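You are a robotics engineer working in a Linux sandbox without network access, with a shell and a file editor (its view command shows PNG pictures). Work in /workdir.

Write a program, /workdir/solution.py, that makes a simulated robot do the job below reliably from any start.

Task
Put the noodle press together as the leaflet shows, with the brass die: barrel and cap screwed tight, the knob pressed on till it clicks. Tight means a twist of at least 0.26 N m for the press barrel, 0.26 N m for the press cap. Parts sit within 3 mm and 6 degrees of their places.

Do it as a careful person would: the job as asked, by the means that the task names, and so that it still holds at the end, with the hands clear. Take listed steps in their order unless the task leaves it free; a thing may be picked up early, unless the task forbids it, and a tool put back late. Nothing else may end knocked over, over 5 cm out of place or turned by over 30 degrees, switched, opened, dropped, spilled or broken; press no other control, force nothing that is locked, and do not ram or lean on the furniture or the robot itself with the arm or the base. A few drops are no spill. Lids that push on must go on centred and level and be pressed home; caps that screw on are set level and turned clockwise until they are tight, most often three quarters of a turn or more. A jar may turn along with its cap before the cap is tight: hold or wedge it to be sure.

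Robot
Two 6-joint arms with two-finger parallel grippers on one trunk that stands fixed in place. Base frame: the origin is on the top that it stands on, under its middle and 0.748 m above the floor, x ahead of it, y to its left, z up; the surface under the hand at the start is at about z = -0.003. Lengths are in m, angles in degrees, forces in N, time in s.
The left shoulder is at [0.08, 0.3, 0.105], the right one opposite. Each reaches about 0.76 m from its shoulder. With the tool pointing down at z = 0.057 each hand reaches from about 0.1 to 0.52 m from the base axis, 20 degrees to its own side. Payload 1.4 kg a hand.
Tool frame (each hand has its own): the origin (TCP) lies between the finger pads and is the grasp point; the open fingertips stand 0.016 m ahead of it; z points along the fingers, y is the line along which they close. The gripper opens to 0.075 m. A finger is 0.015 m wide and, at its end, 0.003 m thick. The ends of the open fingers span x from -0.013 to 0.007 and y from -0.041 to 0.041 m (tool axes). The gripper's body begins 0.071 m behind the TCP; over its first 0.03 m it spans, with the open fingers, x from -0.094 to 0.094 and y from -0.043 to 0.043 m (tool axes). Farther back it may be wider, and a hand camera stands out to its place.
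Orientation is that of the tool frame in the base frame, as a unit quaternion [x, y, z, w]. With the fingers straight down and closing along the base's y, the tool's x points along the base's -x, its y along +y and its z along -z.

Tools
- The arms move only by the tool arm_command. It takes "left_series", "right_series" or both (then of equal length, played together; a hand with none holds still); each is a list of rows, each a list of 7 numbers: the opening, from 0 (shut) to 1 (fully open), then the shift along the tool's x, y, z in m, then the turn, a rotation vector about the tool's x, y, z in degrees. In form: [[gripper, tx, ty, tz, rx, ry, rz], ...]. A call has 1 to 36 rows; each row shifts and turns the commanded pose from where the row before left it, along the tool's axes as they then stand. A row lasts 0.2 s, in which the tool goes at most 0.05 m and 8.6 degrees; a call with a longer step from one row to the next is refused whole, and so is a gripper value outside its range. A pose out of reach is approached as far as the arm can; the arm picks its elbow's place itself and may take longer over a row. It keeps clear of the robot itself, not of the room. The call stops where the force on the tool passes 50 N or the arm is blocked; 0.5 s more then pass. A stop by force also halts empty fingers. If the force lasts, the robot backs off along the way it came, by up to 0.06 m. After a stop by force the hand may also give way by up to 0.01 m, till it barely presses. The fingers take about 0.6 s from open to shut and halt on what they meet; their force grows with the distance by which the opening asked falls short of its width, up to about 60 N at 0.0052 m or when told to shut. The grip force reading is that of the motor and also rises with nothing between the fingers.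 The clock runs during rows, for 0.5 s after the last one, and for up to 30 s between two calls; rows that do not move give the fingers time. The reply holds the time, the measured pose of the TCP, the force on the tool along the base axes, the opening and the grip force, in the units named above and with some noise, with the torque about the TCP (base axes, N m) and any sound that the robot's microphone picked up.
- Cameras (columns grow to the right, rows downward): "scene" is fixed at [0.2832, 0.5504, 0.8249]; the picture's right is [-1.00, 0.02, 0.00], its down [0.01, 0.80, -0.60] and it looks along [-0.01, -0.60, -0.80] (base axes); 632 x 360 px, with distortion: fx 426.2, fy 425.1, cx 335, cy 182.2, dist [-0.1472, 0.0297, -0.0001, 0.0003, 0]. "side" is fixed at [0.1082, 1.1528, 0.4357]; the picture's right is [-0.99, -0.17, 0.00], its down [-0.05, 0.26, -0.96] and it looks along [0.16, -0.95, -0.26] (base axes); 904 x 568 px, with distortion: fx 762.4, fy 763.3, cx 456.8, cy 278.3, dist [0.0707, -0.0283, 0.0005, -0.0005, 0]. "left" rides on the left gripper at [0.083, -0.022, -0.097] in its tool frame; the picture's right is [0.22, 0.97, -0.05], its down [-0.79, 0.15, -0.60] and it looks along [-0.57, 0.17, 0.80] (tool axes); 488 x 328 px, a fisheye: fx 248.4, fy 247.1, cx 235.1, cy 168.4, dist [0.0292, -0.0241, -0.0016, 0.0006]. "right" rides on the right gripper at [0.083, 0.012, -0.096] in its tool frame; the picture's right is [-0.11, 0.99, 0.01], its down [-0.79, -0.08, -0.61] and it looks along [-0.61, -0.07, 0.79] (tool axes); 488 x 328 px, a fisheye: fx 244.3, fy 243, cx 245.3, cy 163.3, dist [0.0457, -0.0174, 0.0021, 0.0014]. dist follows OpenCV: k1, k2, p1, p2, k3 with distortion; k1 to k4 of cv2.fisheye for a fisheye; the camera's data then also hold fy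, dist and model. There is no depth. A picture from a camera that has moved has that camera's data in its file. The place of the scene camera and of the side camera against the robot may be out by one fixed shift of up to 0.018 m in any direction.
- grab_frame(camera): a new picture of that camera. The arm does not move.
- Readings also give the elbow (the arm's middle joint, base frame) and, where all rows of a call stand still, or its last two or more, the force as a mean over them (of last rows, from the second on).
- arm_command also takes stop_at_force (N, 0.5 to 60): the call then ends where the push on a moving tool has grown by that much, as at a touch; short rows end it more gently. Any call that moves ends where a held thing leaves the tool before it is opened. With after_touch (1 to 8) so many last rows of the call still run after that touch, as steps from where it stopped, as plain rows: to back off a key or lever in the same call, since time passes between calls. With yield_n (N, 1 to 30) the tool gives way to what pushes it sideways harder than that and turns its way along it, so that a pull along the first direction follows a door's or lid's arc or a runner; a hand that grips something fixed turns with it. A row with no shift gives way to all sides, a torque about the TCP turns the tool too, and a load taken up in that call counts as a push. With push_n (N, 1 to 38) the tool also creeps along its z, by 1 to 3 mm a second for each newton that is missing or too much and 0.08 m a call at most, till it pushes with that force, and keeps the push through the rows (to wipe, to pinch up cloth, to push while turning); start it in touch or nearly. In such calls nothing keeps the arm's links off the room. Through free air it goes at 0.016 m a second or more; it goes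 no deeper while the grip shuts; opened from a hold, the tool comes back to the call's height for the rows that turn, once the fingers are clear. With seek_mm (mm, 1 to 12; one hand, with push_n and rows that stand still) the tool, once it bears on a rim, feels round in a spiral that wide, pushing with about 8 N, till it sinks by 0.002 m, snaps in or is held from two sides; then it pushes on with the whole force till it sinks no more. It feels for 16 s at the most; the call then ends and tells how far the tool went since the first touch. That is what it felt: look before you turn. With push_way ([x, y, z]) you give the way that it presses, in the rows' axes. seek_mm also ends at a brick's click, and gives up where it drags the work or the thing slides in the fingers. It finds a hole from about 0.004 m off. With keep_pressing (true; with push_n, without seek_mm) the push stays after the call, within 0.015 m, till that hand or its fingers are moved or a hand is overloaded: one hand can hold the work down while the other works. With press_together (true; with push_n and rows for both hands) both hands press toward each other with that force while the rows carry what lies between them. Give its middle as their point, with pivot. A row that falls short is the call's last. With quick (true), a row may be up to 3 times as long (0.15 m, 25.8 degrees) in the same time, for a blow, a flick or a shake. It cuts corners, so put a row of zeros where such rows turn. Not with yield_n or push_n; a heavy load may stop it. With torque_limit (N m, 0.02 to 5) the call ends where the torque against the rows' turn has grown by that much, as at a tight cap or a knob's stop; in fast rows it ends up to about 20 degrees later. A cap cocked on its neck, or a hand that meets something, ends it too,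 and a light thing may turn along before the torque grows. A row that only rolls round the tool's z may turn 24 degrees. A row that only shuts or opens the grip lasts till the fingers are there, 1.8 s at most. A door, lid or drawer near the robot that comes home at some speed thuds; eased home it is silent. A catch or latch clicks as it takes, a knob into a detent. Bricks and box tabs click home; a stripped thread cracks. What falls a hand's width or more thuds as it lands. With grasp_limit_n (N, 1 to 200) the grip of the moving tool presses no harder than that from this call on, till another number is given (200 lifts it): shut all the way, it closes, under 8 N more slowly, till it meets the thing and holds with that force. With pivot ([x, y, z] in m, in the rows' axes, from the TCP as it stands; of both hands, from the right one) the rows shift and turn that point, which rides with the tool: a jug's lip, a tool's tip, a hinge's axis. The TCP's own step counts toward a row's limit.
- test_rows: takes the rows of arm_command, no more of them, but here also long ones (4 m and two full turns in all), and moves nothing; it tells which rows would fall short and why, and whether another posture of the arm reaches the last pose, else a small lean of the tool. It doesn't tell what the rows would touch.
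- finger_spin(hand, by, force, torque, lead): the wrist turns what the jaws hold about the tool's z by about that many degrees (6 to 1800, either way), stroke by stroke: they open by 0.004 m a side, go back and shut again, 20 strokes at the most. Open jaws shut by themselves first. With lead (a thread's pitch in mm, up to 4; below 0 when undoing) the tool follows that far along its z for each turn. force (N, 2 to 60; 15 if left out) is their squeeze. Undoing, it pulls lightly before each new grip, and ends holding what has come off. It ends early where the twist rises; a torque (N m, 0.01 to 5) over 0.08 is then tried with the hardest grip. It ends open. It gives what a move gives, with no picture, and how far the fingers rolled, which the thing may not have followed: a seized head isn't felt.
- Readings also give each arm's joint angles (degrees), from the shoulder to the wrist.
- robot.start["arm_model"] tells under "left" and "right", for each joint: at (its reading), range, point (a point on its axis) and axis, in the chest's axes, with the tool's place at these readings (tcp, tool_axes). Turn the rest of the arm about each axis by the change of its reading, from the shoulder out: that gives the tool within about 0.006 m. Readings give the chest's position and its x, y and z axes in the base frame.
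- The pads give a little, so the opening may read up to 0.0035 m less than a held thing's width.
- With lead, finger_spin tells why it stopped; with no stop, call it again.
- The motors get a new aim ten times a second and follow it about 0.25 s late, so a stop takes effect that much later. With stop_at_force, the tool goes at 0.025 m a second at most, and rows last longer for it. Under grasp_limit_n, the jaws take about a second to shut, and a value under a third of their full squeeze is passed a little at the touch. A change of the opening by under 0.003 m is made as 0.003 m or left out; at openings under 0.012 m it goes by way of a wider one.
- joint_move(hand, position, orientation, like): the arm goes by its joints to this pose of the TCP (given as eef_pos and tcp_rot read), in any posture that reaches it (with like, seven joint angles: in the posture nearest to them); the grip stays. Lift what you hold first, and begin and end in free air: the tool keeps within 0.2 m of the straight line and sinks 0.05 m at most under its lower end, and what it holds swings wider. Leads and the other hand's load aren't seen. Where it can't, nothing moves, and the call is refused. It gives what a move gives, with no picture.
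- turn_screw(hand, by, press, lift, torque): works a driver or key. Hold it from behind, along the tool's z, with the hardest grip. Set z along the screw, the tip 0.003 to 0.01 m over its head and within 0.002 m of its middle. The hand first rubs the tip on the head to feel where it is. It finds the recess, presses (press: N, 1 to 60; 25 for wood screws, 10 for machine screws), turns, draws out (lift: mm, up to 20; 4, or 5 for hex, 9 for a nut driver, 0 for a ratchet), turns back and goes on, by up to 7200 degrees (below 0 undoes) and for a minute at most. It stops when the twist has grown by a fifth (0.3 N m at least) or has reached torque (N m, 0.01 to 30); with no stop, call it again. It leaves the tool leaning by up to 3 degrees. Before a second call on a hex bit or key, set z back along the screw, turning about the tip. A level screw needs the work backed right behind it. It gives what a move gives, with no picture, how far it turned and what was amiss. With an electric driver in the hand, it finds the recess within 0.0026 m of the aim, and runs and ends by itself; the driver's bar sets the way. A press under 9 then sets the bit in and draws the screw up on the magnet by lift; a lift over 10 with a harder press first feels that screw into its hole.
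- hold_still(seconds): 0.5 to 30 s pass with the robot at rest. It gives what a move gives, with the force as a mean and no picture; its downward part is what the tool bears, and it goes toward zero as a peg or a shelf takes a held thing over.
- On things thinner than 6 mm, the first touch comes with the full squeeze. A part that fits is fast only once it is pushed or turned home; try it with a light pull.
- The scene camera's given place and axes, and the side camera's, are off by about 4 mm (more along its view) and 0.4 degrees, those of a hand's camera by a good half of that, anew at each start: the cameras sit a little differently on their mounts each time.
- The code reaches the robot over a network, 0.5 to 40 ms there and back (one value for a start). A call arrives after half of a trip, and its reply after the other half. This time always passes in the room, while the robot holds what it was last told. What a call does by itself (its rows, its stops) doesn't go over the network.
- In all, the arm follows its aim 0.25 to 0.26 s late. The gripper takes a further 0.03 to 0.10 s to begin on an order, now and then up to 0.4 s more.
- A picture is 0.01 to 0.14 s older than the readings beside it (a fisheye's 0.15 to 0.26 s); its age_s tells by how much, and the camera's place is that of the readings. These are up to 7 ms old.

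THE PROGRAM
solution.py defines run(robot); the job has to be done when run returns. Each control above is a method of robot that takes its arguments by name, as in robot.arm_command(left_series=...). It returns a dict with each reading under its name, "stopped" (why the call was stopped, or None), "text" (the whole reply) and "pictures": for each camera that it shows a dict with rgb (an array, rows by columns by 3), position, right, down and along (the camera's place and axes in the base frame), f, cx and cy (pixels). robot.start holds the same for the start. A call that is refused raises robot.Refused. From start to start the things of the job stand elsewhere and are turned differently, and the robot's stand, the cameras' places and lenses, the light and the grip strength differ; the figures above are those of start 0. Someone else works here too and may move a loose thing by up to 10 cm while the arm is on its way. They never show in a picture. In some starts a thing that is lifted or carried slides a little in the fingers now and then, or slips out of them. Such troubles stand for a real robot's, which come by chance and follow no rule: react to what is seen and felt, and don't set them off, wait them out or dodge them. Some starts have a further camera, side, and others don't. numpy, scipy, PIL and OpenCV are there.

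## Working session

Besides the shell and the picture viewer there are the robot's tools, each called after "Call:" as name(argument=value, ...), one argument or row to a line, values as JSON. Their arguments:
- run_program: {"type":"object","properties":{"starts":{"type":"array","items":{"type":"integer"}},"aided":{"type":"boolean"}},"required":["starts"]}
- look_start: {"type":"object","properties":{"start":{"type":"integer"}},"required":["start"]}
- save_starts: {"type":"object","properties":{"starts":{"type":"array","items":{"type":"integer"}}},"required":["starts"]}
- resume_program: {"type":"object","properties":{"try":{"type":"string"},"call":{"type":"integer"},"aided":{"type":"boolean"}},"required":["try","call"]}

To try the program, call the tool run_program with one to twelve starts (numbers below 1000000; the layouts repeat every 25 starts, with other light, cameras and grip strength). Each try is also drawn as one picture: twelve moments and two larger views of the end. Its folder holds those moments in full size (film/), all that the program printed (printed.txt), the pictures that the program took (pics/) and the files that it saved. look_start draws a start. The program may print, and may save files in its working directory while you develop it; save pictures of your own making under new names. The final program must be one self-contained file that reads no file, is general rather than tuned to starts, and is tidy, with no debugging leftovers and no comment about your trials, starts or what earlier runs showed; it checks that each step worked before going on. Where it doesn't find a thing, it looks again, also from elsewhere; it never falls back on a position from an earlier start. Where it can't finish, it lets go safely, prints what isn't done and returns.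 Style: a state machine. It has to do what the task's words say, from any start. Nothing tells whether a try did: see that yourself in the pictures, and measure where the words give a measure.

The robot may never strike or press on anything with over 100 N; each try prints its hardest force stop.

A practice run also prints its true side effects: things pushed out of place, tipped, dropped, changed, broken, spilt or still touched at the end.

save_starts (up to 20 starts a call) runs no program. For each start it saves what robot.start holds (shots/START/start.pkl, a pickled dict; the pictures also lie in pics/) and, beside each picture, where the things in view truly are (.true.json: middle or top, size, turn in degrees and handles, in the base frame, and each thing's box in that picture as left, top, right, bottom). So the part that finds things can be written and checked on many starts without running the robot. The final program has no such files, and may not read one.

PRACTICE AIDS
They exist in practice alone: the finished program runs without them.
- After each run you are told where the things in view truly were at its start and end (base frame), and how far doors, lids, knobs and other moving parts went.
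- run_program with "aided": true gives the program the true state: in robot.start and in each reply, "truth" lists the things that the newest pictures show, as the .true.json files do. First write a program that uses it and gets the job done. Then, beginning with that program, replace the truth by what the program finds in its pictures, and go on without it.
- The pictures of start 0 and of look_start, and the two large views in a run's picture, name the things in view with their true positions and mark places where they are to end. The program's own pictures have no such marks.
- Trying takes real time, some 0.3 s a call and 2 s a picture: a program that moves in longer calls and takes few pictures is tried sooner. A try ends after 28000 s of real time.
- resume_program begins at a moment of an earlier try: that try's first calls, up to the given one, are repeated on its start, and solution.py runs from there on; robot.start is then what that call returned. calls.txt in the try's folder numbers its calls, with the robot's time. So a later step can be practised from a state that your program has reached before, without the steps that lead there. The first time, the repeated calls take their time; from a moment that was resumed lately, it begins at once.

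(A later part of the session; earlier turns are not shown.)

Call:
run_program(
  starts=[101,102,114,119,108,117],
  aided=true,
)

```text
start 101: the program ran to its end; ended at 42 s after 34 calls; force stops 0; side effects: none; picture: runs/009_start101/film.png
truly, at the start (base frame, m): press stand middle [0.278, 0.363, 0.044], turned -136.0 degrees; brass die middle [0.102, 0.607, 0.003], turned -102.0 degrees; press piston middle [0.34, 0.071, 0.065], turned -12.0 degrees; press barrel middle [0.23, 0.653, 0.046], turned -175.0 degrees; press cap middle [0.265, 0.075, 0.009], turned 155.0 degrees; wooden knob middle [0.182, 0.109, 0.018], turned -172.0 degrees; noodle press leaflet middle [0.511, 0.393, 0.127], turned -81.0 degrees; blue tray middle [0.267, 0.041, 0.001], turned -90.0 degrees
truly, at the end (base frame, m): press stand middle [0.278, 0.363, 0.044], turned -136.0 degrees; brass die middle [0.102, 0.607, 0.003], turned -102.0 degrees; press piston middle [0.34, 0.071, 0.065], turned -12.0 degrees; press barrel middle [0.23, 0.653, 0.046], turned -175.0 degrees; press cap middle [0.265, 0.075, 0.009], turned 155.0 degrees; noodle press leaflet middle [0.511, 0.393, 0.127], turned -81.0 degrees; blue tray middle [0.171, 0.678, 0.001], turned -84.0 degrees; blue tray middle [0.267, 0.041, 0.001], turned -90.0 degrees; star die middle [0.097, 0.711, 0.003], turned -174.0 degrees

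start 102: the program ran to its end; ended at 43 s after 34 calls; force stops 0; side effects: none; picture: runs/009_start102/film.png
truly, at the start (base frame, m): press stand middle [0.354, -0.299, 0.046], turned 145.0 degrees; brass die middle [0.211, 0.011, 0.007], turned -149.0 degrees; press piston middle [0.326, -0.514, 0.066], turned -89.0 degrees; press barrel middle [0.336, 0.014, 0.048], turned 92.0 degrees; press cap middle [0.194, -0.445, 0.013], turned 54.0 degrees; wooden knob middle [0.209, -0.624, 0.021], turned 153.0 degrees; blue tray middle [0.254, -0.543, 0.005], turned -98.0 degrees; star die middle [0.247, 0.126, 0.007], turned 165.0 degrees; blue tray middle [0.305, 0.069, 0.005], turned -105.0 degrees; noodle press leaflet middle [0.561, -0.333, 0.132], turned -99.0 degrees
truly, at the end (base frame, m): press stand middle [0.354, -0.299, 0.046], turned 145.0 degrees; brass die middle [0.211, 0.011, 0.007], turned -149.0 degrees; press piston middle [0.326, -0.514, 0.066], turned -89.0 degrees; press barrel middle [0.336, 0.014, 0.048], turned 92.0 degrees; press cap middle [0.194, -0.445, 0.013], turned 54.0 degrees; wooden knob middle [0.209, -0.624, 0.021], turned 153.0 degrees; blue tray middle [0.254, -0.543, 0.005], turned -98.0 degrees; star die middle [0.247, 0.126, 0.007], turned 165.0 degrees; noodle press leaflet middle [0.561, -0.333, 0.132], turned -99.0 degrees; blue tray middle [0.305, 0.069, 0.005], turned -105.0 degrees

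start 114: the program ran to its end; ended at 43 s after 34 calls; force stops 0; side effects: none; picture: runs/009_start114/film.png
truly, at the start (base frame, m): press stand middle [0.39, 0.01, 0.045], turned 97.0 degrees; brass die middle [0.248, 0.254, 0.004], turned 69.0 degrees; press piston middle [0.382, -0.245, 0.065], turned 92.0 degrees; press barrel middle [0.374, 0.272, 0.047], turned -177.0 degrees; press cap middle [0.277, -0.197, 0.01], turned 83.0 degrees; wooden knob middle [0.183, -0.277, 0.019], turned -88.0 degrees; blue tray middle [0.316, 0.333, 0.002], turned -99.0 degrees; blue tray middle [0.309, -0.294, 0.002], turned -91.0 degrees; star die middle [0.254, 0.384, 0.004], turned 171.0 degrees; noodle press leaflet middle [0.6, 0.012, 0.129], turned -91.0 degrees
truly, at the end (base frame, m): press stand middle [0.39, 0.01, 0.045], turned 97.0 degrees; brass die middle [0.248, 0.254, 0.004], turned 69.0 degrees; press piston middle [0.382, -0.245, 0.065], turned 92.0 degrees; press barrel middle [0.374, 0.272, 0.047], turned -177.0 degrees; press cap middle [0.277, -0.197, 0.01], turned 83.0 degrees; wooden knob middle [0.183, -0.277, 0.019], turned -88.0 degrees; star die middle [0.254, 0.384, 0.004], turned 171.0 degrees; blue tray middle [0.316, 0.333, 0.002], turned -99.0 degrees; blue tray middle [0.309, -0.294, 0.002], turned -91.0 degrees

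start 119: the program ran to its end; ended at 42 s after 34 calls; force stops 0; side effects: none; picture: runs/009_start119/film.png
truly, at the start (base frame, m): press stand middle [0.471, 0.202, 0.041], turned -117.0 degrees; brass die middle [0.561, 0.458, 0.001], turned 36.0 degrees; press piston middle [0.325, -0.014, 0.06], turned -177.0 degrees; press barrel middle [0.666, 0.419, 0.043], turned 170.0 degrees; press cap middle [0.207, 0.039, 0.007], turned -109.0 degrees; wooden knob middle [0.16, -0.056, 0.016], turned -27.0 degrees; blue tray middle [0.257, -0.039, -0.001], turned -125.0 degrees; noodle press leaflet middle [0.66, 0.046, 0.126], turned -126.0 degrees; star die middle [0.596, 0.564, 0.001], turned 152.0 degrees
truly, at the end (base frame, m): press stand middle [0.471, 0.202, 0.041], turned -117.0 degrees; brass die middle [0.561, 0.458, 0.001], turned 36.0 degrees; press piston middle [0.325, -0.014, 0.06], turned -177.0 degrees; press barrel middle [0.666, 0.419, 0.043], turned 170.0 degrees; press cap middle [0.207, 0.039, 0.007], turned -109.0 degrees; wooden knob middle [0.16, -0.056, 0.016], turned -27.0 degrees; blue tray middle [0.257, -0.039, -0.001], turned -125.0 degrees; star die middle [0.596, 0.564, 0.001], turned 152.0 degrees

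start 108: the program ran to its end; ended at 42 s after 34 calls; force stops 0; side effects: none; picture: runs/009_start108/film.png
truly, at the start (base frame, m): press stand middle [0.354, 0.289, 0.041], turned -90.0 degrees; brass die middle [0.329, 0.529, 0.0], turned -123.0 degrees; press piston middle [0.33, -0.037, 0.061], turned -85.0 degrees; press barrel middle [0.427, 0.561, 0.043], turned -44.0 degrees; press cap middle [0.125, -0.096, 0.007], turned -135.0 degrees; wooden knob middle [0.241, 0.025, 0.015], turned 162.0 degrees; star die middle [0.337, 0.659, 0.0], turned 164.0 degrees; blue tray middle [0.393, 0.601, -0.002], turned -106.0 degrees; blue tray middle [0.251, -0.046, -0.002], turned -109.0 degrees
truly, at the end (base frame, m): press stand middle [0.354, 0.289, 0.041], turned -90.0 degrees; brass die middle [0.329, 0.529, 0.0], turned -123.0 degrees; press piston middle [0.33, -0.037, 0.061], turned -85.0 degrees; press barrel middle [0.427, 0.561, 0.043], turned -44.0 degrees; press cap middle [0.125, -0.096, 0.007], turned -135.0 degrees; wooden knob middle [0.241, 0.025, 0.015], turned 162.0 degrees; blue tray middle [0.393, 0.601, -0.002], turned -106.0 degrees; star die middle [0.337, 0.659, 0.0], turned 164.0 degrees; blue tray middle [0.251, -0.046, -0.002], turned -109.0 degrees; noodle press leaflet middle [0.604, 0.224, 0.125], turned -100.0 degrees

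start 117: the program ran to its end; ended at 43 s after 34 calls; force stops 0; side effects: none; picture: runs/009_start117/film.png
truly, at the start (base frame, m): press stand middle [0.371, 0.082, 0.041], turned -87.0 degrees; brass die middle [0.302, 0.339, -0.001], turned 127.0 degrees; press piston middle [0.39, -0.17, 0.061], turned 21.0 degrees; press barrel middle [0.399, 0.356, 0.043], turned 126.0 degrees; press cap middle [0.243, -0.3, 0.005], turned 78.0 degrees; wooden knob middle [0.204, -0.15, 0.014], turned 178.0 degrees; blue tray middle [0.335, -0.228, -0.003], turned -92.0 degrees; blue tray middle [0.357, 0.41, -0.003], turned -100.0 degrees; star die middle [0.295, 0.462, -0.001], turned 170.0 degrees; noodle press leaflet middle [0.626, 0.079, 0.124], turned -92.0 degrees
truly, at the end (base frame, m): press stand middle [0.371, 0.082, 0.041], turned -87.0 degrees; brass die middle [0.302, 0.339, -0.001], turned 127.0 degrees; press piston middle [0.39, -0.17, 0.061], turned 21.0 degrees; press barrel middle [0.399, 0.356, 0.043], turned 126.0 degrees; press cap middle [0.243, -0.3, 0.005], turned 78.0 degrees; wooden knob middle [0.204, -0.15, 0.014], turned 178.0 degrees; star die middle [0.295, 0.462, -0.001], turned 170.0 degrees; blue tray middle [0.357, 0.41, -0.003], turned -100.0 degrees; blue tray middle [0.335, -0.228, -0.003], turned -92.0 degrees
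```

```bash
cd /workdir/src; wc -l *; cat p0_geom.py p1_shapes.py
```

```text
   95 p0_geom.py
  118 p1_shapes.py
  102 p2_view.py
  297 p3_world.py
  198 p5_hand.py
  810 total
"""Puts the noodle press together: brass die, barrel, piston, cap and knob, in that order.

The hand cameras find the parts by fitting their outlines.  Every fit also refines one joint
estimate of the table's height, the parts' size and the errors of the arms' readings.  The wrists
cannot point straight down as high as the press stands, so the hands work with leaning fingers
and screw about the press's axis in strokes.  Job, at the end, is the state machine.

Lengths are in metres and angles in radians; DEG and MM mark numbers given in other units.
"""
from dataclasses import dataclass

import cv2
import numpy as np
from scipy.spatial.transform import Rotation

DEG = np.pi / 180
MM = 0.001
UP = np.array([0.0, 0.0, 1.0])
SIDES = ("left", "right")
norm = np.linalg.norm
inverse = np.linalg.inv


# ---------------------------------------------------------------------------------- geometry

def skew(v):
    return np.array([[0, -v[2], v[1]], [v[2], 0, -v[0]], [-v[1], v[0], 0]], float)


def rotation(vector):
    """The matrix of a rotation vector."""
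    return cv2.Rodrigues(np.asarray(vector, float))[0]


def rotation_vector(matrix):
    return Rotation.from_matrix(matrix).as_rotvec()


def turn_between(a, b):
    """The rotation vector that takes direction a to direction b the shortest way."""
    axis = np.cross(a, b)
    return axis / (norm(axis) + 1e-12) * np.arctan2(norm(axis), np.dot(a, b))


def frame(position=(0, 0, 0), axes=np.eye(3)):
    pose = np.eye(4)
    pose[:3, :3], pose[:3, 3] = axes, position
    return pose


def transform(pose, points):
    return np.asarray(points) @ pose[:3, :3].T + pose[:3, 3]


def moved(pose, step):
    """The pose shifted by step[:3] and turned by step[3:] about its own origin (outer axes)."""
    return frame(pose[:3, 3] + step[:3], rotation(step[3:]) @ pose[:3, :3])


def difference(pose, start):
    """The step that moves start to pose."""
    return np.r_[pose[:3, 3] - start[:3, 3], rotation_vector(pose[:3, :3] @ start[:3, :3].T)]


def shifted(pose, shift):
    return frame(pose[:3, 3] + shift, pose[:3, :3])


def turned_about(pose, point, vector):
    turn = rotation(vector)
    return frame(point - turn @ point, turn) @ pose


def twist_map(point, axes=np.eye(3)):
    """Takes a small shift and a small turn about point, in these axes, to a twist at the origin."""
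    return np.block([[axes, skew(point) @ axes], [np.zeros((3, 3)), axes]])


def heading(angle):
    return np.array([np.cos(angle), np.sin(angle), 0.0])


def bearing(vector):
    return np.arctan2(vector[1], vector[0])


def wrapped(angle):
    return (angle + np.pi) % (2 * np.pi) - np.pi


def leaning(toward, lean):
    """Tool axes with a level closing line and the fingers leaning from plumb toward a heading."""
    return rotation(UP * toward) @ rotation([0, -lean, 0]) @ np.diag([-1.0, 1.0, -1.0])


# ------------------------------------------------------------------------------------ shapes

class Solid:
    """A turned body.  Its profile lists (radius, height) in mm, counter-clockwise; a third
    number marks a rounded corner, which shows only where it forms the outline."""

    def __init__(self, profile, place=np.eye(4)):
        self.corners = np.array([corner[:2] for corner in profile]) * MM
        self.sharp = [len(corner) == 2 for corner in profile]
        self.faces = np.roll(self.corners, -1, 0) - self.corners
        self.normals = self.faces[:, ::-1] * [1, -1] / norm(self.faces, axis=1, keepdims=True)
        self.place, self.into = place, inverse(place)

    def edges(self, eye, spacing):
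        """Points on the edges that face the eye, their tangents, and which lie on the outline."""
        eye = transform(self.into, eye)
        away, facing = norm(eye[:2]) + 1e-9, bearing(eye)
        found = []
        for i, (radius, height) in enumerate(self.corners):
            if radius > 0:
                count = max(6, int(2 * np.pi * radius / spacing))
                angle = (np.arange(count) + 0.5) * 2 * np.pi / count
                below, above = (n[0] * (away * np.cos(angle) - radius) + n[1] * (eye[2] - height) > 0
                                for n in self.normals[[i - 1, i]])
                keep = (below | above) if self.sharp[i] else (below ^ above)
                c, s = np.cos(angle[keep] + facing), np.sin(angle[keep] + facing)
                found.append(np.column_stack([radius * c, radius * s, height + 0 * c,
                                              -s, c, 0 * c, (below ^ above)[keep]]))
            normal, (wider, higher) = self.normals[i], self.faces[i]
            count = round(np.hypot(wider, higher) / spacing)
            if normal[0] < 0.05 or count == 0:
                continue
            grazing = (radius - normal[1] * (eye[2] - height) / normal[0]) / away
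            if abs(grazing) < 1:
                along = (np.arange(count)[:, None] + 0.5) / count
                for angle in facing + np.arccos(grazing) * np.array([1, -1]):
                    tangent = wider * heading(angle) + higher * UP
                    points = radius * heading(angle) + height * UP + along * tangent
                    found.append(np.hstack([points, np.tile([*tangent / norm(tangent), 1], (count, 1))]))
        found = np.vstack(found)
        return transform(self.place, found[:, :3]), found[:, 3:6] @ self.place[:3, :3].T, found[:, 6] > 0

    def hides(self, points, eye):
        """Which points this body hides from the eye."""
        points = transform(self.into, points)
        ray = transform(self.into, eye) - points
        ray /= norm(ray, axis=1, keepdims=True)
        a, b, c = ((u[:, :2] * v[:, :2]).sum(1) for u, v in ((ray, ray), (ray, points), (points, points)))
        radius, height = self.corners.T[:, :, None]
        wider, higher = self.faces.T[:, :, None]
        flat = higher == 0
        slope = wider / np.where(flat, 1, higher)
        reach = (height - points[:, 2]) / (ray[:, 2] + 1e-12)
        out = np.sqrt(np.abs(a * reach ** 2 + 2 * b * reach + c)) - radius
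        hit = flat & (reach > 0.6 * MM) & (out * (out - wider) < 0)
        cone, growth = radius + slope * (points[:, 2] - height), slope * ray[:, 2]
        square, linear = a - growth ** 2 + 1e-12, b - cone * growth
        root = linear ** 2 - square * (c - cone ** 2)
        for sign in (1, -1):
            reach = (sign * np.sqrt(np.abs(root)) - linear) / square
            up = points[:, 2] + reach * ray[:, 2] - height
            hit |= (root > 0) & (reach > 0.6 * MM) & (up * (up - higher) < 0)
        return hit.any(0)


def tube(start, end, radius):
    """A round bar between two points (all in mm)."""
    length = norm(end - start)
    return Solid([(0, 0), (radius, 0, 1), (radius, length, 1), (0, length)],
                 frame(start * MM, rotation(turn_between(UP, end - start))))


class Shape:
    """A part of middling size: its origin is the middle of its foot, its z is its axis."""

    def __init__(self, *solids):
        self.solids = solids
        self.radius, self.height = np.vstack([solid.corners for solid in solids]).max(0)

    def edges(self, eye, spacing):
        points, tangents, outline = map(np.concatenate, zip(*(s.edges(eye, spacing) for s in self.solids)))
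        seen = ~self.hides(points, eye)
        return points[seen], tangents[seen], outline[seen]

    def hides(self, points, eye):
        return np.any([solid.hides(points, eye) for solid in self.solids], axis=0)


RING = Solid([(66.2, 0), (85.2, 0), (85.2, 9.1), (66.2, 9.1)])
NECK = Solid([(18.4, 75.7), (33, 75.7), (33, 83), (24.7, 83), (24.7, 94.5), (22.8, 94.5),
              (22.8, 89.7), (18.4, 89.7)])
LEGS = [tube(r0 * heading(angle) + z0 * UP, r1 * heading(angle) + z1 * UP, 5)
        for angle in (0, 120 * DEG, 240 * DEG)
        for r0, z0, r1, z1 in ((76, 10, 61.8, 68), (57, 73.6, 33, 79.4))]
SHAPES = {
    "stand": Shape(RING, NECK, *LEGS),
    "die": Shape(Solid([(0, 0), (21.4, 0), (21.4, 6), (18.6, 6), (18.6, 2), (0, 2)])),
    "barrel": Shape(Solid([(25.5, 0), (28.6, 0), (28.6, 16.2), (23.2, 16.2), (23.2, 92.1),
                           (20.8, 92.1), (20.8, 12), (25.5, 12)])),
    "piston": Shape(Solid([(0, 0), (20, 0), (20, 8.7), (4.6, 8.7), (4.6, 113.5), (3.7, 113.5),
                           (3.7, 127.1), (0, 127.1)])),
    "cap": Shape(Solid([(24, 0), (27.9, 0), (27.9, 12.2), (9.4, 12.2), (9.4, 19.7), (5.3, 19.7),
                        (5.3, 10), (24, 10)])),
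    "knob": Shape(Solid([(0, 0), (12, 0), (12, 17), (19.4, 18.3, 1), (21.8, 21, 1), (21.8, 30.5, 1),
                         (20.3, 33, 1), (12.4, 36.7, 1), (0, 37.7, 1)])),
}
ROUND_STAND = Shape(RING, NECK)
TRAY_FLOOR = 4 * MM

# One finger in the tool's axes, y counted from its pad: the edges that its camera sees, and its hull.
FINGER_EDGES = np.array([[(-41, 1.66, -23), (-6.2, 0, 16.3)], [(4, 0.66, 17.6), (5.4, 3, 16.65)],
                         [(5.4, 3, 16.65), (5.75, 7.7, -11.4)], [(5.75, 7.7, -11.4), (5.6, 20.55, -41.9)]]) * MM
FINGER_HULLS = [np.array(hull) * MM for hull in (
    [(5, 0, 17), (-7, 0, 17), (5, 3, 17), (-7, 3, 17), (6, 0, -11), (6, 8, -11), (-31, 0, -11), (-31, 8, -11)],
    [(6, 0, -11), (6, 8, -11), (-31, 0, -11), (-31, 8, -11), (6, 25, -48), (6, 28, -62), (6, 0, -62),
     (-80, 0, -62), (-60, 38, -62)])]
```

```bash
cd /workdir/src; cat p2_view.py p3_world.py
```

```text
# ---------------------------------------------------------------------------------- pictures

@dataclass
class Posture:
    """An arm as its motors tell it."""
    pose: np.ndarray       # of the tool
    joints: np.ndarray
    jacobian: np.ndarray
    weight: np.ndarray     # torque of the arm's own weight on each joint
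    way: np.ndarray        # the way each joint turned last, from -1 to 1


class View:
    """One picture from a hand's fisheye camera."""
    CHANNELS = np.float32([[0.33, 0.34, 0.33], [0.8, 0, -0.8], [0.5, -1, 0.5]])
    DIRECTIONS = 12

    def __init__(self, picture, side, posture, mount, gap):
        self.side, self.posture, self.gap = side, posture, gap
        self.focal = np.array([picture["f"], picture["fy"]])
        self.centre = np.array([picture["cx"], picture["cy"]])
        self.lens = np.r_[np.asarray(picture["dist"])[3::-1], 1.0]
        raw = np.asarray(picture["rgb"], np.float32)
        self.colour = cv2.GaussianBlur(raw, (0, 0), 1.0)
        self.image = cv2.GaussianBlur(raw, (0, 0), 0.9) @ self.CHANNELS.T
        self.image[..., 0] = cv2.GaussianBlur(raw @ self.CHANNELS[0], (0, 0), 0.6)
        self.clear = self._clear_of_gripper(mount)
        self._edge_maps = {}

    def project(self, points):
        """Pixels of points given in the camera's axes."""
        off = np.hypot(points[..., 0], points[..., 1]) + 1e-12
        angle = np.arctan2(off, points[..., 2])
        bent = angle * np.polyval(self.lens, np.minimum(angle ** 2, 2.0))
        return points[..., :2] * (bent / off)[..., None] * self.focal + self.centre

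    def _clear_of_gripper(self, mount):
        rows, columns = np.indices(self.colour.shape[:2])
        rim = norm((np.dstack([columns, rows]) - self.centre) / self.focal, axis=2) > 0.9
        clear = np.uint8(~(rim & (self.colour.max(2) < 10)))
        body = np.array([(x, y, z) for x in (-90, 5) for y in (-60, 60) for z in (-56, -100)]) * MM
        fingers = [(hull + [0, self.gap / 2, 0]) * [1, sign, 1] for hull in FINGER_HULLS for sign in (1, -1)]
        for hull in fingers + [body]:
            dense = (hull[:, None] + hull).reshape(-1, 3) / 2
            pixels = self.project(transform(inverse(mount), dense)).round().astype(np.int32)
            cv2.fillConvexPoly(clear, cv2.convexHull(pixels), 0)
        return cv2.erode(clear, np.ones((5, 5)), borderValue=0) > 0

    def index(self, pixels):
        """Rows and columns of pixels; those outside land on the border, which is never clear."""
        pixels = (pixels + 0.5).astype(int)
        return tuple(np.clip(pixels[..., 1 - i], 0, self.clear.shape[i] - 1) for i in (0, 1))

    @staticmethod
    def _edge_worth(across, along, light):
        """From 0 to 1: how plainly an edge shows, by the squared gradients across and along it."""
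        return across / (across + 6 * along + (1 + 0.03 * light) ** 2)

    def edge_match(self, pixels, normals, slack):
        """How plainly edges with these normals show within slack pixels of these places."""
        if not self._edge_maps:
            gx, gy = (cv2.Sobel(self.image, -1, *order, scale=1 / 8) for order in ((1, 0), (0, 1)))
            xx, xy, yy = (gx * gx).sum(2), (gx * gy).sum(2), (gy * gy).sum(2)
            maps = []
            for angle in np.arange(self.DIRECTIONS) * np.pi / self.DIRECTIONS:
                c, s = float(np.cos(angle)), float(np.sin(angle))
                across = c * c * xx + 2 * c * s * xy + s * s * yy
                beside = [cv2.warpAffine(across, np.float32([[1, 0, k * c], [0, 1, k * s]]), across.shape[::-1])
                          for k in (1.5, -1.5)]
                crest = (across >= np.maximum(*beside)) & self.clear
                maps.append(crest * self._edge_worth(across, xx + yy - across, self.image[..., 0]))
            self._edge_maps[0] = np.array(maps)
        if slack not in self._edge_maps:
            disc = cv2.getStructuringElement(cv2.MORPH_ELLIPSE, (2 * slack + 1, 2 * slack + 1))
            self._edge_maps[slack] = np.array([cv2.GaussianBlur(cv2.dilate(layer, disc), (0, 0), slack / 2)
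                                               for layer in self._edge_maps[0]])
        direction = np.arctan2(normals[..., 1], normals[..., 0]) * self.DIRECTIONS / np.pi
        return self._edge_maps[slack][(direction.round().astype(int) % self.DIRECTIONS, *self.index(pixels))]

    def edges_near(self, pixels, normals):
        """For each pixel the plainest few edges along its normal: their offsets and their worth."""
        offsets = np.arange(-6, 6.1, 0.5)
        line = pixels[:, None] + offsets[:, None] * normals[:, None]
        aside = 1.2 * normals[:, None, ::-1] * [1, -1]
        one, middle, other = (cv2.remap(self.image, np.float32(line + k * aside), None, cv2.INTER_CUBIC,
                                        borderMode=cv2.BORDER_REPLICATE) for k in (-1, 0, 1))
        mean = (one + middle + other) / 3
        across = norm(mean[:, 4:] - mean[:, :-4], axis=2) / 2
        along = norm(one - other, axis=2)[:, 3:-3] / 2.4
        before, at, after = across[:, :-2], across[:, 1:-1], across[:, 2:]
        crest = (at > before) & (at >= after)
        worth = crest * self._edge_worth(at ** 2, along ** 2, mean[:, 3:-3, 0])
        places = offsets[3:-3] + crest * 0.25 * (before - after) / np.minimum(before - 2 * at + after, -1e-6)
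        best = np.argsort(-worth, axis=1)[:, :4]
        return np.take_along_axis(places, best, 1), np.take_along_axis(worth, best, 1)

    def tints(self, pixels):
        """Warmth (red against blue) and redness (red against green), each from -1 to 1."""
        red, green, blue = np.moveaxis(self.colour[self.index(pixels)], -1, 0)
        return (red - blue) / (red + blue + 10), (red - green) / (red + green + 10)


# ------------------------------------------------------------------------------ the estimate

@dataclass
class Thing:
    carrier: str           # "table", "stand", or the side of the hand that holds it
    place: np.ndarray      # its expected pose on the carrier


@dataclass
class Outline:
    """Expected edge points in a picture."""
    pixels: np.ndarray
    normals: np.ndarray
    slopes: np.ndarray     # change of the pixels with the estimated numbers
    outer: np.ndarray      # which points lie on a silhouette
    share: float           # how much of the whole is in sight


@dataclass
class Fit:
    quality: float         # from 0 to 1: how much of the silhouette was met by edges
    share: float
    merit: float = -np.inf
    mean: np.ndarray = None
    spread: np.ndarray = None


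class World:
    """A Kalman filter over the errors of both arms and cameras, the table's height, the parts'
    size and the pose of every part.  Its measurements are edges in the hands' pictures."""
    ARM_DOUBT = np.r_[np.array([1, 1.5, 1.2, 1.8, 1.2, 2.5]) * DEG,            # joints' zeros
                      np.array([0.01, 0.15, 0.25, 0.35, 0.25, 0.01]) * DEG,    # sag for each N m
                      np.full(6, 0.6 * DEG),                                   # joints' scales
                      np.array([0.05, 0.08, 0.06, 0.1, 0.1, 0.2]) * DEG,       # backlash
                      np.full(3, 2 * MM), np.full(3, 0.3 * DEG),               # foot of the arm
                      np.full(3, 3.5 * MM), np.full(3, 0.3 * DEG)]             # tool
    PLAY = np.array([0.07, 0.1, 0.1, 0.14, 0.14, 0.16]) * DEG
    MOUNT_DOUBT = np.r_[2 * MM, 2 * MM, 3.5 * MM, np.full(3, 0.2 * DEG)]
    MODEL_DOUBT = np.r_[np.full(3, 0.15 * MM), np.full(3, 0.12 * DEG), 0.002]
    FIT_FOUND = 0.5

    def __init__(self, mounts):
        self.mounts = mounts
        self.things = {}
        self.last_joints = {side: np.zeros(6) for side in SIDES}
        doubts = {"table": [8 * MM], "size": [0.03], "model": self.MODEL_DOUBT}
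        doubts.update({name: np.zeros(6) for name in SHAPES})
        for side in SIDES:
            doubts.update({("arm", side): self.ARM_DOUBT, ("play", side): self.PLAY,
                           ("mount", side): self.MOUNT_DOUBT})
        ends = np.cumsum([len(doubt) for doubt in doubts.values()])
        self.slot = {key: slice(end - len(doubts[key]), end) for key, end in zip(doubts, ends)}
        self.mean = np.zeros(ends[-1])
        self.spread = np.diag(np.concatenate(list(doubts.values())) ** 2)

    # What is estimated

    def value(self, key):
        return self.mean[self.slot[key]]

    @property
    def size(self):
        return 1 + self.value("size")[0]

    @property
    def table(self):
        return self.value("table")[0]

    def loosen(self, key, doubt, keep=1.0):
        """Keeps only that share of what is known about some numbers, and adds new doubt."""
        slot = self.slot[key]
        self.mean[slot] *= keep
        self.spread[slot] *= keep
        self.spread[:, slot] *= keep
        self.spread[slot, slot] += np.diag(np.square(doubt))

    def put(self, name, carrier, place, doubt):
        self.things[name] = Thing(carrier, place)
        self.loosen(name, doubt, keep=0.0)

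    def carried_by(self, carrier):
        return [name for name, thing in self.things.items() if thing.carrier == carrier]

    def mount(self, side):
        return self.mounts[side] @ moved(np.eye(4), self.value(("mount", side)))

    @staticmethod
    def _arm_errors(posture):
        """How each of an arm's unknowns moves its tool."""
        jacobian, pose = posture.jacobian, posture.pose
        middle = np.array([0, 15, 85, 55, 90, 0]) * DEG
        return np.hstack([jacobian, jacobian * posture.weight, jacobian * (posture.joints - middle),
                          jacobian * posture.way, twist_map(-pose[:3, 3]), np.kron(np.eye(2), pose[:3, :3])])

    def _play_kept(self, side, posture):
        return np.exp(-np.abs(posture.joints - self.last_joints[side]).max() / (25 * DEG))

    def tool_error(self, side, posture):
        """The step from where a tool is read to where it truly is."""
        play = self.value(("play", side)) * self._play_kept(side, posture)
        return self._arm_errors(posture) @ self.value(("arm", side)) + posture.jacobian @ play

    def tool(self, side, posture):
        return moved(posture.pose, self.tool_error(side, posture))

    def camera(self, view):
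        return self.tool(view.side, view.posture) @ self.mount(view.side)

    def place(self, name):
        """A part's pose on its carrier."""
        thing, step = self.things[name], self.value(name)
        if thing.carrier in SIDES:
            return moved(np.eye(4), step) @ thing.place
        place = moved(thing.place, step)
        if thing.carrier == "stand":
            place[:3, 3] *= self.size
        return place

    def _carrier_pose(self, name, posture):
        carrier = self.things[name].carrier
        if carrier in SIDES:
            return self.tool(carrier, posture)
        return self.pose("stand") if carrier == "stand" else frame(UP * self.table)

    def pose(self, name, posture=None):
        """A part's pose in the base frame; a held one needs the posture of its arm."""
        return self._carrier_pose(name, posture) @ self.place(name)

    def position(self, name):
        return self.pose(name)[:3, 3]

    # What a picture should show

    def _twists(self, name, view):
        """How a hand, the table or a part moves with each of the estimated numbers."""
        twists = np.zeros((6, len(self.mean)))
        if name == "table":
            twists[2, self.slot[name]] = 1
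        elif name in SIDES:
            at_tool = twist_map(view.posture.pose[:3, 3])
            twists[:, self.slot["arm", name]] = at_tool @ self._arm_errors(view.posture)
            twists[:, self.slot["play", name]] = at_tool @ view.posture.jacobian
        else:
            carrier, base = self.things[name].carrier, self._carrier_pose(name, view.posture)
            pivot = base[:3, 3] if carrier in SIDES else self.position(name)
            twists = self._twists(carrier, view)
            twists[:, self.slot[name]] = twist_map(pivot, base[:3, :3])
        return twists

    def hidden(self, view, points, but=None):
        """Which points lie behind a known part."""
        eye = self.camera(view)[:3, 3]
        rays = (points - eye) / norm(points - eye, axis=1, keepdims=True)
        hidden = np.zeros(len(points), bool)
        for name, thing in self.things.items():
            if name != but and thing.carrier in ("table", "stand", view.side):
                shape, pose = SHAPES[name], self.pose(name, view.posture)
                to_middle = transform(pose, UP * shape.height / 2) - eye
                near = norm(np.cross(rays, to_middle), axis=1) < 1.1 * np.hypot(shape.radius, shape.height / 2)
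                if near.any():
                    into = inverse(pose)
                    hidden[near] |= shape.hides(transform(into, points[near]) / self.size,
                                                transform(into, eye) / self.size)
        return hidden

    def _edge_points(self, view, name, eye):
        """Points and tangents in the base frame, which are outer ones, and the centre of scaling."""
        if name == "fingers":
            rows = [np.r_[start + (end - start) * along + [0, view.gap / 2, 0], end - start] * ([1, sign, 1] * 2)
                    for sign in (1, -1) for start, end in FINGER_EDGES
                    for along in np.linspace(0, 1, 4 + int(norm(end - start) / (3 * MM)))[1:-1]]
            rows, tool = np.array(rows), self.tool(view.side, view.posture)
            points = transform(tool, rows[:, :3])
            return points, rows[:, 3:] @ tool[:3, :3].T, np.ones(len(rows), bool), points
        shape, pose = SHAPES[name], self.pose(name, view.posture)
        eye = transform(inverse(pose), eye) / self.size
        spacing = min(4 * MM, 3 * norm(eye - UP * shape.height / 2) / view.focal[0])
        points, tangents, outer = shape.edges(eye, spacing)
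        centre = self.position("stand") if self.things[name].carrier == "stand" else pose[:3, 3]
        return transform(pose, points * self.size), tangents @ pose[:3, :3].T, outer, centre

    def outline(self, view, names):
        camera = self.camera(view)
        into = inverse(camera)
        camera_twists = self._twists(view.side, view)
        camera_twists[:, self.slot["mount", view.side]] = twist_map(camera[:3, 3], camera[:3, :3])
        pieces, whole, middle = [], 0, None
        for name in names:
            points, tangents, outer, centre = self._edge_points(view, name, camera[:3, 3])
            middle = points.mean(0) if middle is None else middle
            whole += outer.sum()
            pixels = view.project(transform(into, points))
            seen = view.clear[view.index(pixels)] | (name == "fingers")
            seen[seen] = ~self.hidden(view, points[seen], but=name)
            growth = (points - centre)[seen] / self.size
            points, tangents, pixels = points[seen], tangents[seen], pixels[seen]
            nudged = view.project(transform(into, points[:, None] + 1e-5 * np.eye(3)))
            shift = (nudged - pixels[:, None]).transpose(0, 2, 1) / 1e-5
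            twists = self._twists(view.side if name == "fingers" else name, view) - camera_twists
            model = self.slot["model"].start
            twists[:, model:model + 6] = twist_map(middle)
            slopes = np.concatenate([shift, np.cross(points[:, None], shift)], axis=2) @ twists
            slopes[:, :, self.slot["size"]] = shift @ growth[:, :, None]
            slopes[:, :, model + 6:model + 7] = shift @ (points - middle)[:, :, None]
            along = (shift @ tangents[:, :, None])[:, :, 0]
            normals = along[:, ::-1] * [1, -1] / (norm(along, axis=1, keepdims=True) + 1e-12)
            pieces.append((pixels, normals, slopes, outer[seen]))
        pixels, normals, slopes, outer = map(np.concatenate, zip(*pieces))
        return Outline(pixels, normals, slopes, outer, outer.sum() / max(whole, 1))

    # Fitting

    def begin(self, view):
        """Takes note of a new picture: the joints' play has changed since the last one."""
        keep = 0.97 * self._play_kept(view.side, view.posture)
        self.loosen(("play", view.side), self.PLAY * np.sqrt(1 - keep ** 2), keep)
        self.last_joints[view.side] = view.posture.joints

    @staticmethod
    def _guesses(view, outline, root):
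        """A few distinct corrections, in units of doubt, that bring the outline onto edges."""
        random = np.random.default_rng(0)
        some = np.argsort(random.random(len(outline.outer)) - 0.5 * outline.outer)[:130]
        slopes = (outline.slopes[some] @ root).reshape(-1, len(root))
        shapes, sizes, axes = np.linalg.svd(slopes / np.sqrt(len(some)), full_matrices=False)
        wide = sizes > 0.5
        if sizes[0] < 1.0:
            return [np.zeros(len(root))]
        sizes, axes = sizes[wide], axes[wide]
        shapes = np.float32(shapes[:, wide] * sizes * np.sqrt(len(some))).T
        cloud = 1.3 * random.standard_normal((int(np.clip(300 * sizes[0], 500, 5000)), len(sizes)))
        for slack in (6, 4, 3, 2, 2, 1, 1):
            if slack > max(2, sizes[0]):
                continue
            pixels = np.float32(outline.pixels[some]) + (np.float32(cloud) @ shapes).reshape(len(cloud), -1, 2)
            match = view.edge_match(pixels, outline.normals[some], slack).mean(1)
            best = cloud[np.argsort(0.004 * (cloud ** 2).sum(1) - match)[:60]]
            jitter = random.standard_normal((14, *best.shape)) * np.minimum(0.6, 0.55 * slack / sizes)
            cloud = np.vstack([best, *(best + jitter)])
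        guesses = [np.zeros(len(sizes))]
        for guess in best:
            if len(guesses) < 4 and all(norm((guess - other) * sizes) > 1.5 for other in guesses):
                guesses.append(guess)
        return [guess @ axes for guess in guesses]

    def _refine(self, view, names, root, guess):
        """Draws the outline onto the nearest edges, from a guess; the estimate stays as it is."""
        prior, fit = self.mean, Fit(0.0, 0.0)
        for widths in ((2, 1.5, 1.2, 1), (1, 0.8, 0.7, 0.7, 0.7)):
            self.mean = prior + root @ guess
            outline = self.outline(view, names)
            self.mean = prior
            if outline.outer.sum() < 12:
                return Fit(0.0, outline.share)
            offsets, worth = view.edges_near(outline.pixels, outline.normals)
            slopes = np.einsum("ni,nij->nj", outline.normals, outline.slopes) @ root
            offsets = offsets + (slopes @ guess)[:, None]
            trust = np.where(outline.outer, 1.5, 0.7)
            for width in widths:
                pull = worth * np.exp(-0.5 * ((offsets - (slopes @ guess)[:, None]) / width) ** 2)
                total = pull.sum(1)
                weights = trust / (total + 0.25)
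                firmness = np.eye(len(root)) + slopes.T @ (slopes * (weights * total)[:, None])
                guess = np.linalg.solve(firmness, slopes.T @ (weights * (pull * offsets).sum(1)))
            merit = 0.5 * np.mean(trust * np.log1p(total / 0.25)) * min(len(total), 150) - 0.5 * guess @ guess
            fit = Fit(np.mean(np.minimum(total / 0.35, 1)[outline.outer]), outline.share, merit,
                      prior + root @ guess, root @ np.linalg.solve(firmness, root.T))
        return fit

    def try_fit(self, view, names):
        """The best fit of these parts, taken together, to a picture."""
        self.loosen("model", self.MODEL_DOUBT, keep=0.0)
        outline = self.outline(view, names)
        if outline.outer.sum() < 12:
            return Fit(0.0, outline.share)
        root = np.linalg.cholesky(self.spread + 1e-12 * np.eye(len(self.mean)))
        fits = [self._refine(view, names, root, guess) for guess in self._guesses(view, outline, root)]
        return max(fits, key=lambda fit: fit.merit)

    def accept(self, fit):
        self.mean, self.spread = fit.mean.copy(), (fit.spread + fit.spread.T) / 2

    def fit(self, view, names, quality=FIT_FOUND, share=0.25):
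        """Fits parts to a picture and learns from it if they are plainly there."""
        fit = self.try_fit(view, names)
        found = fit.quality >= quality and fit.share >= share
        if found:
            self.accept(fit)
        return found

    def saved(self):
        return dict(self.things), self.mean.copy(), self.spread.copy()

    def restore(self, saved):
        self.things, self.mean, self.spread = dict(saved[0]), saved[1].copy(), saved[2].copy()
```

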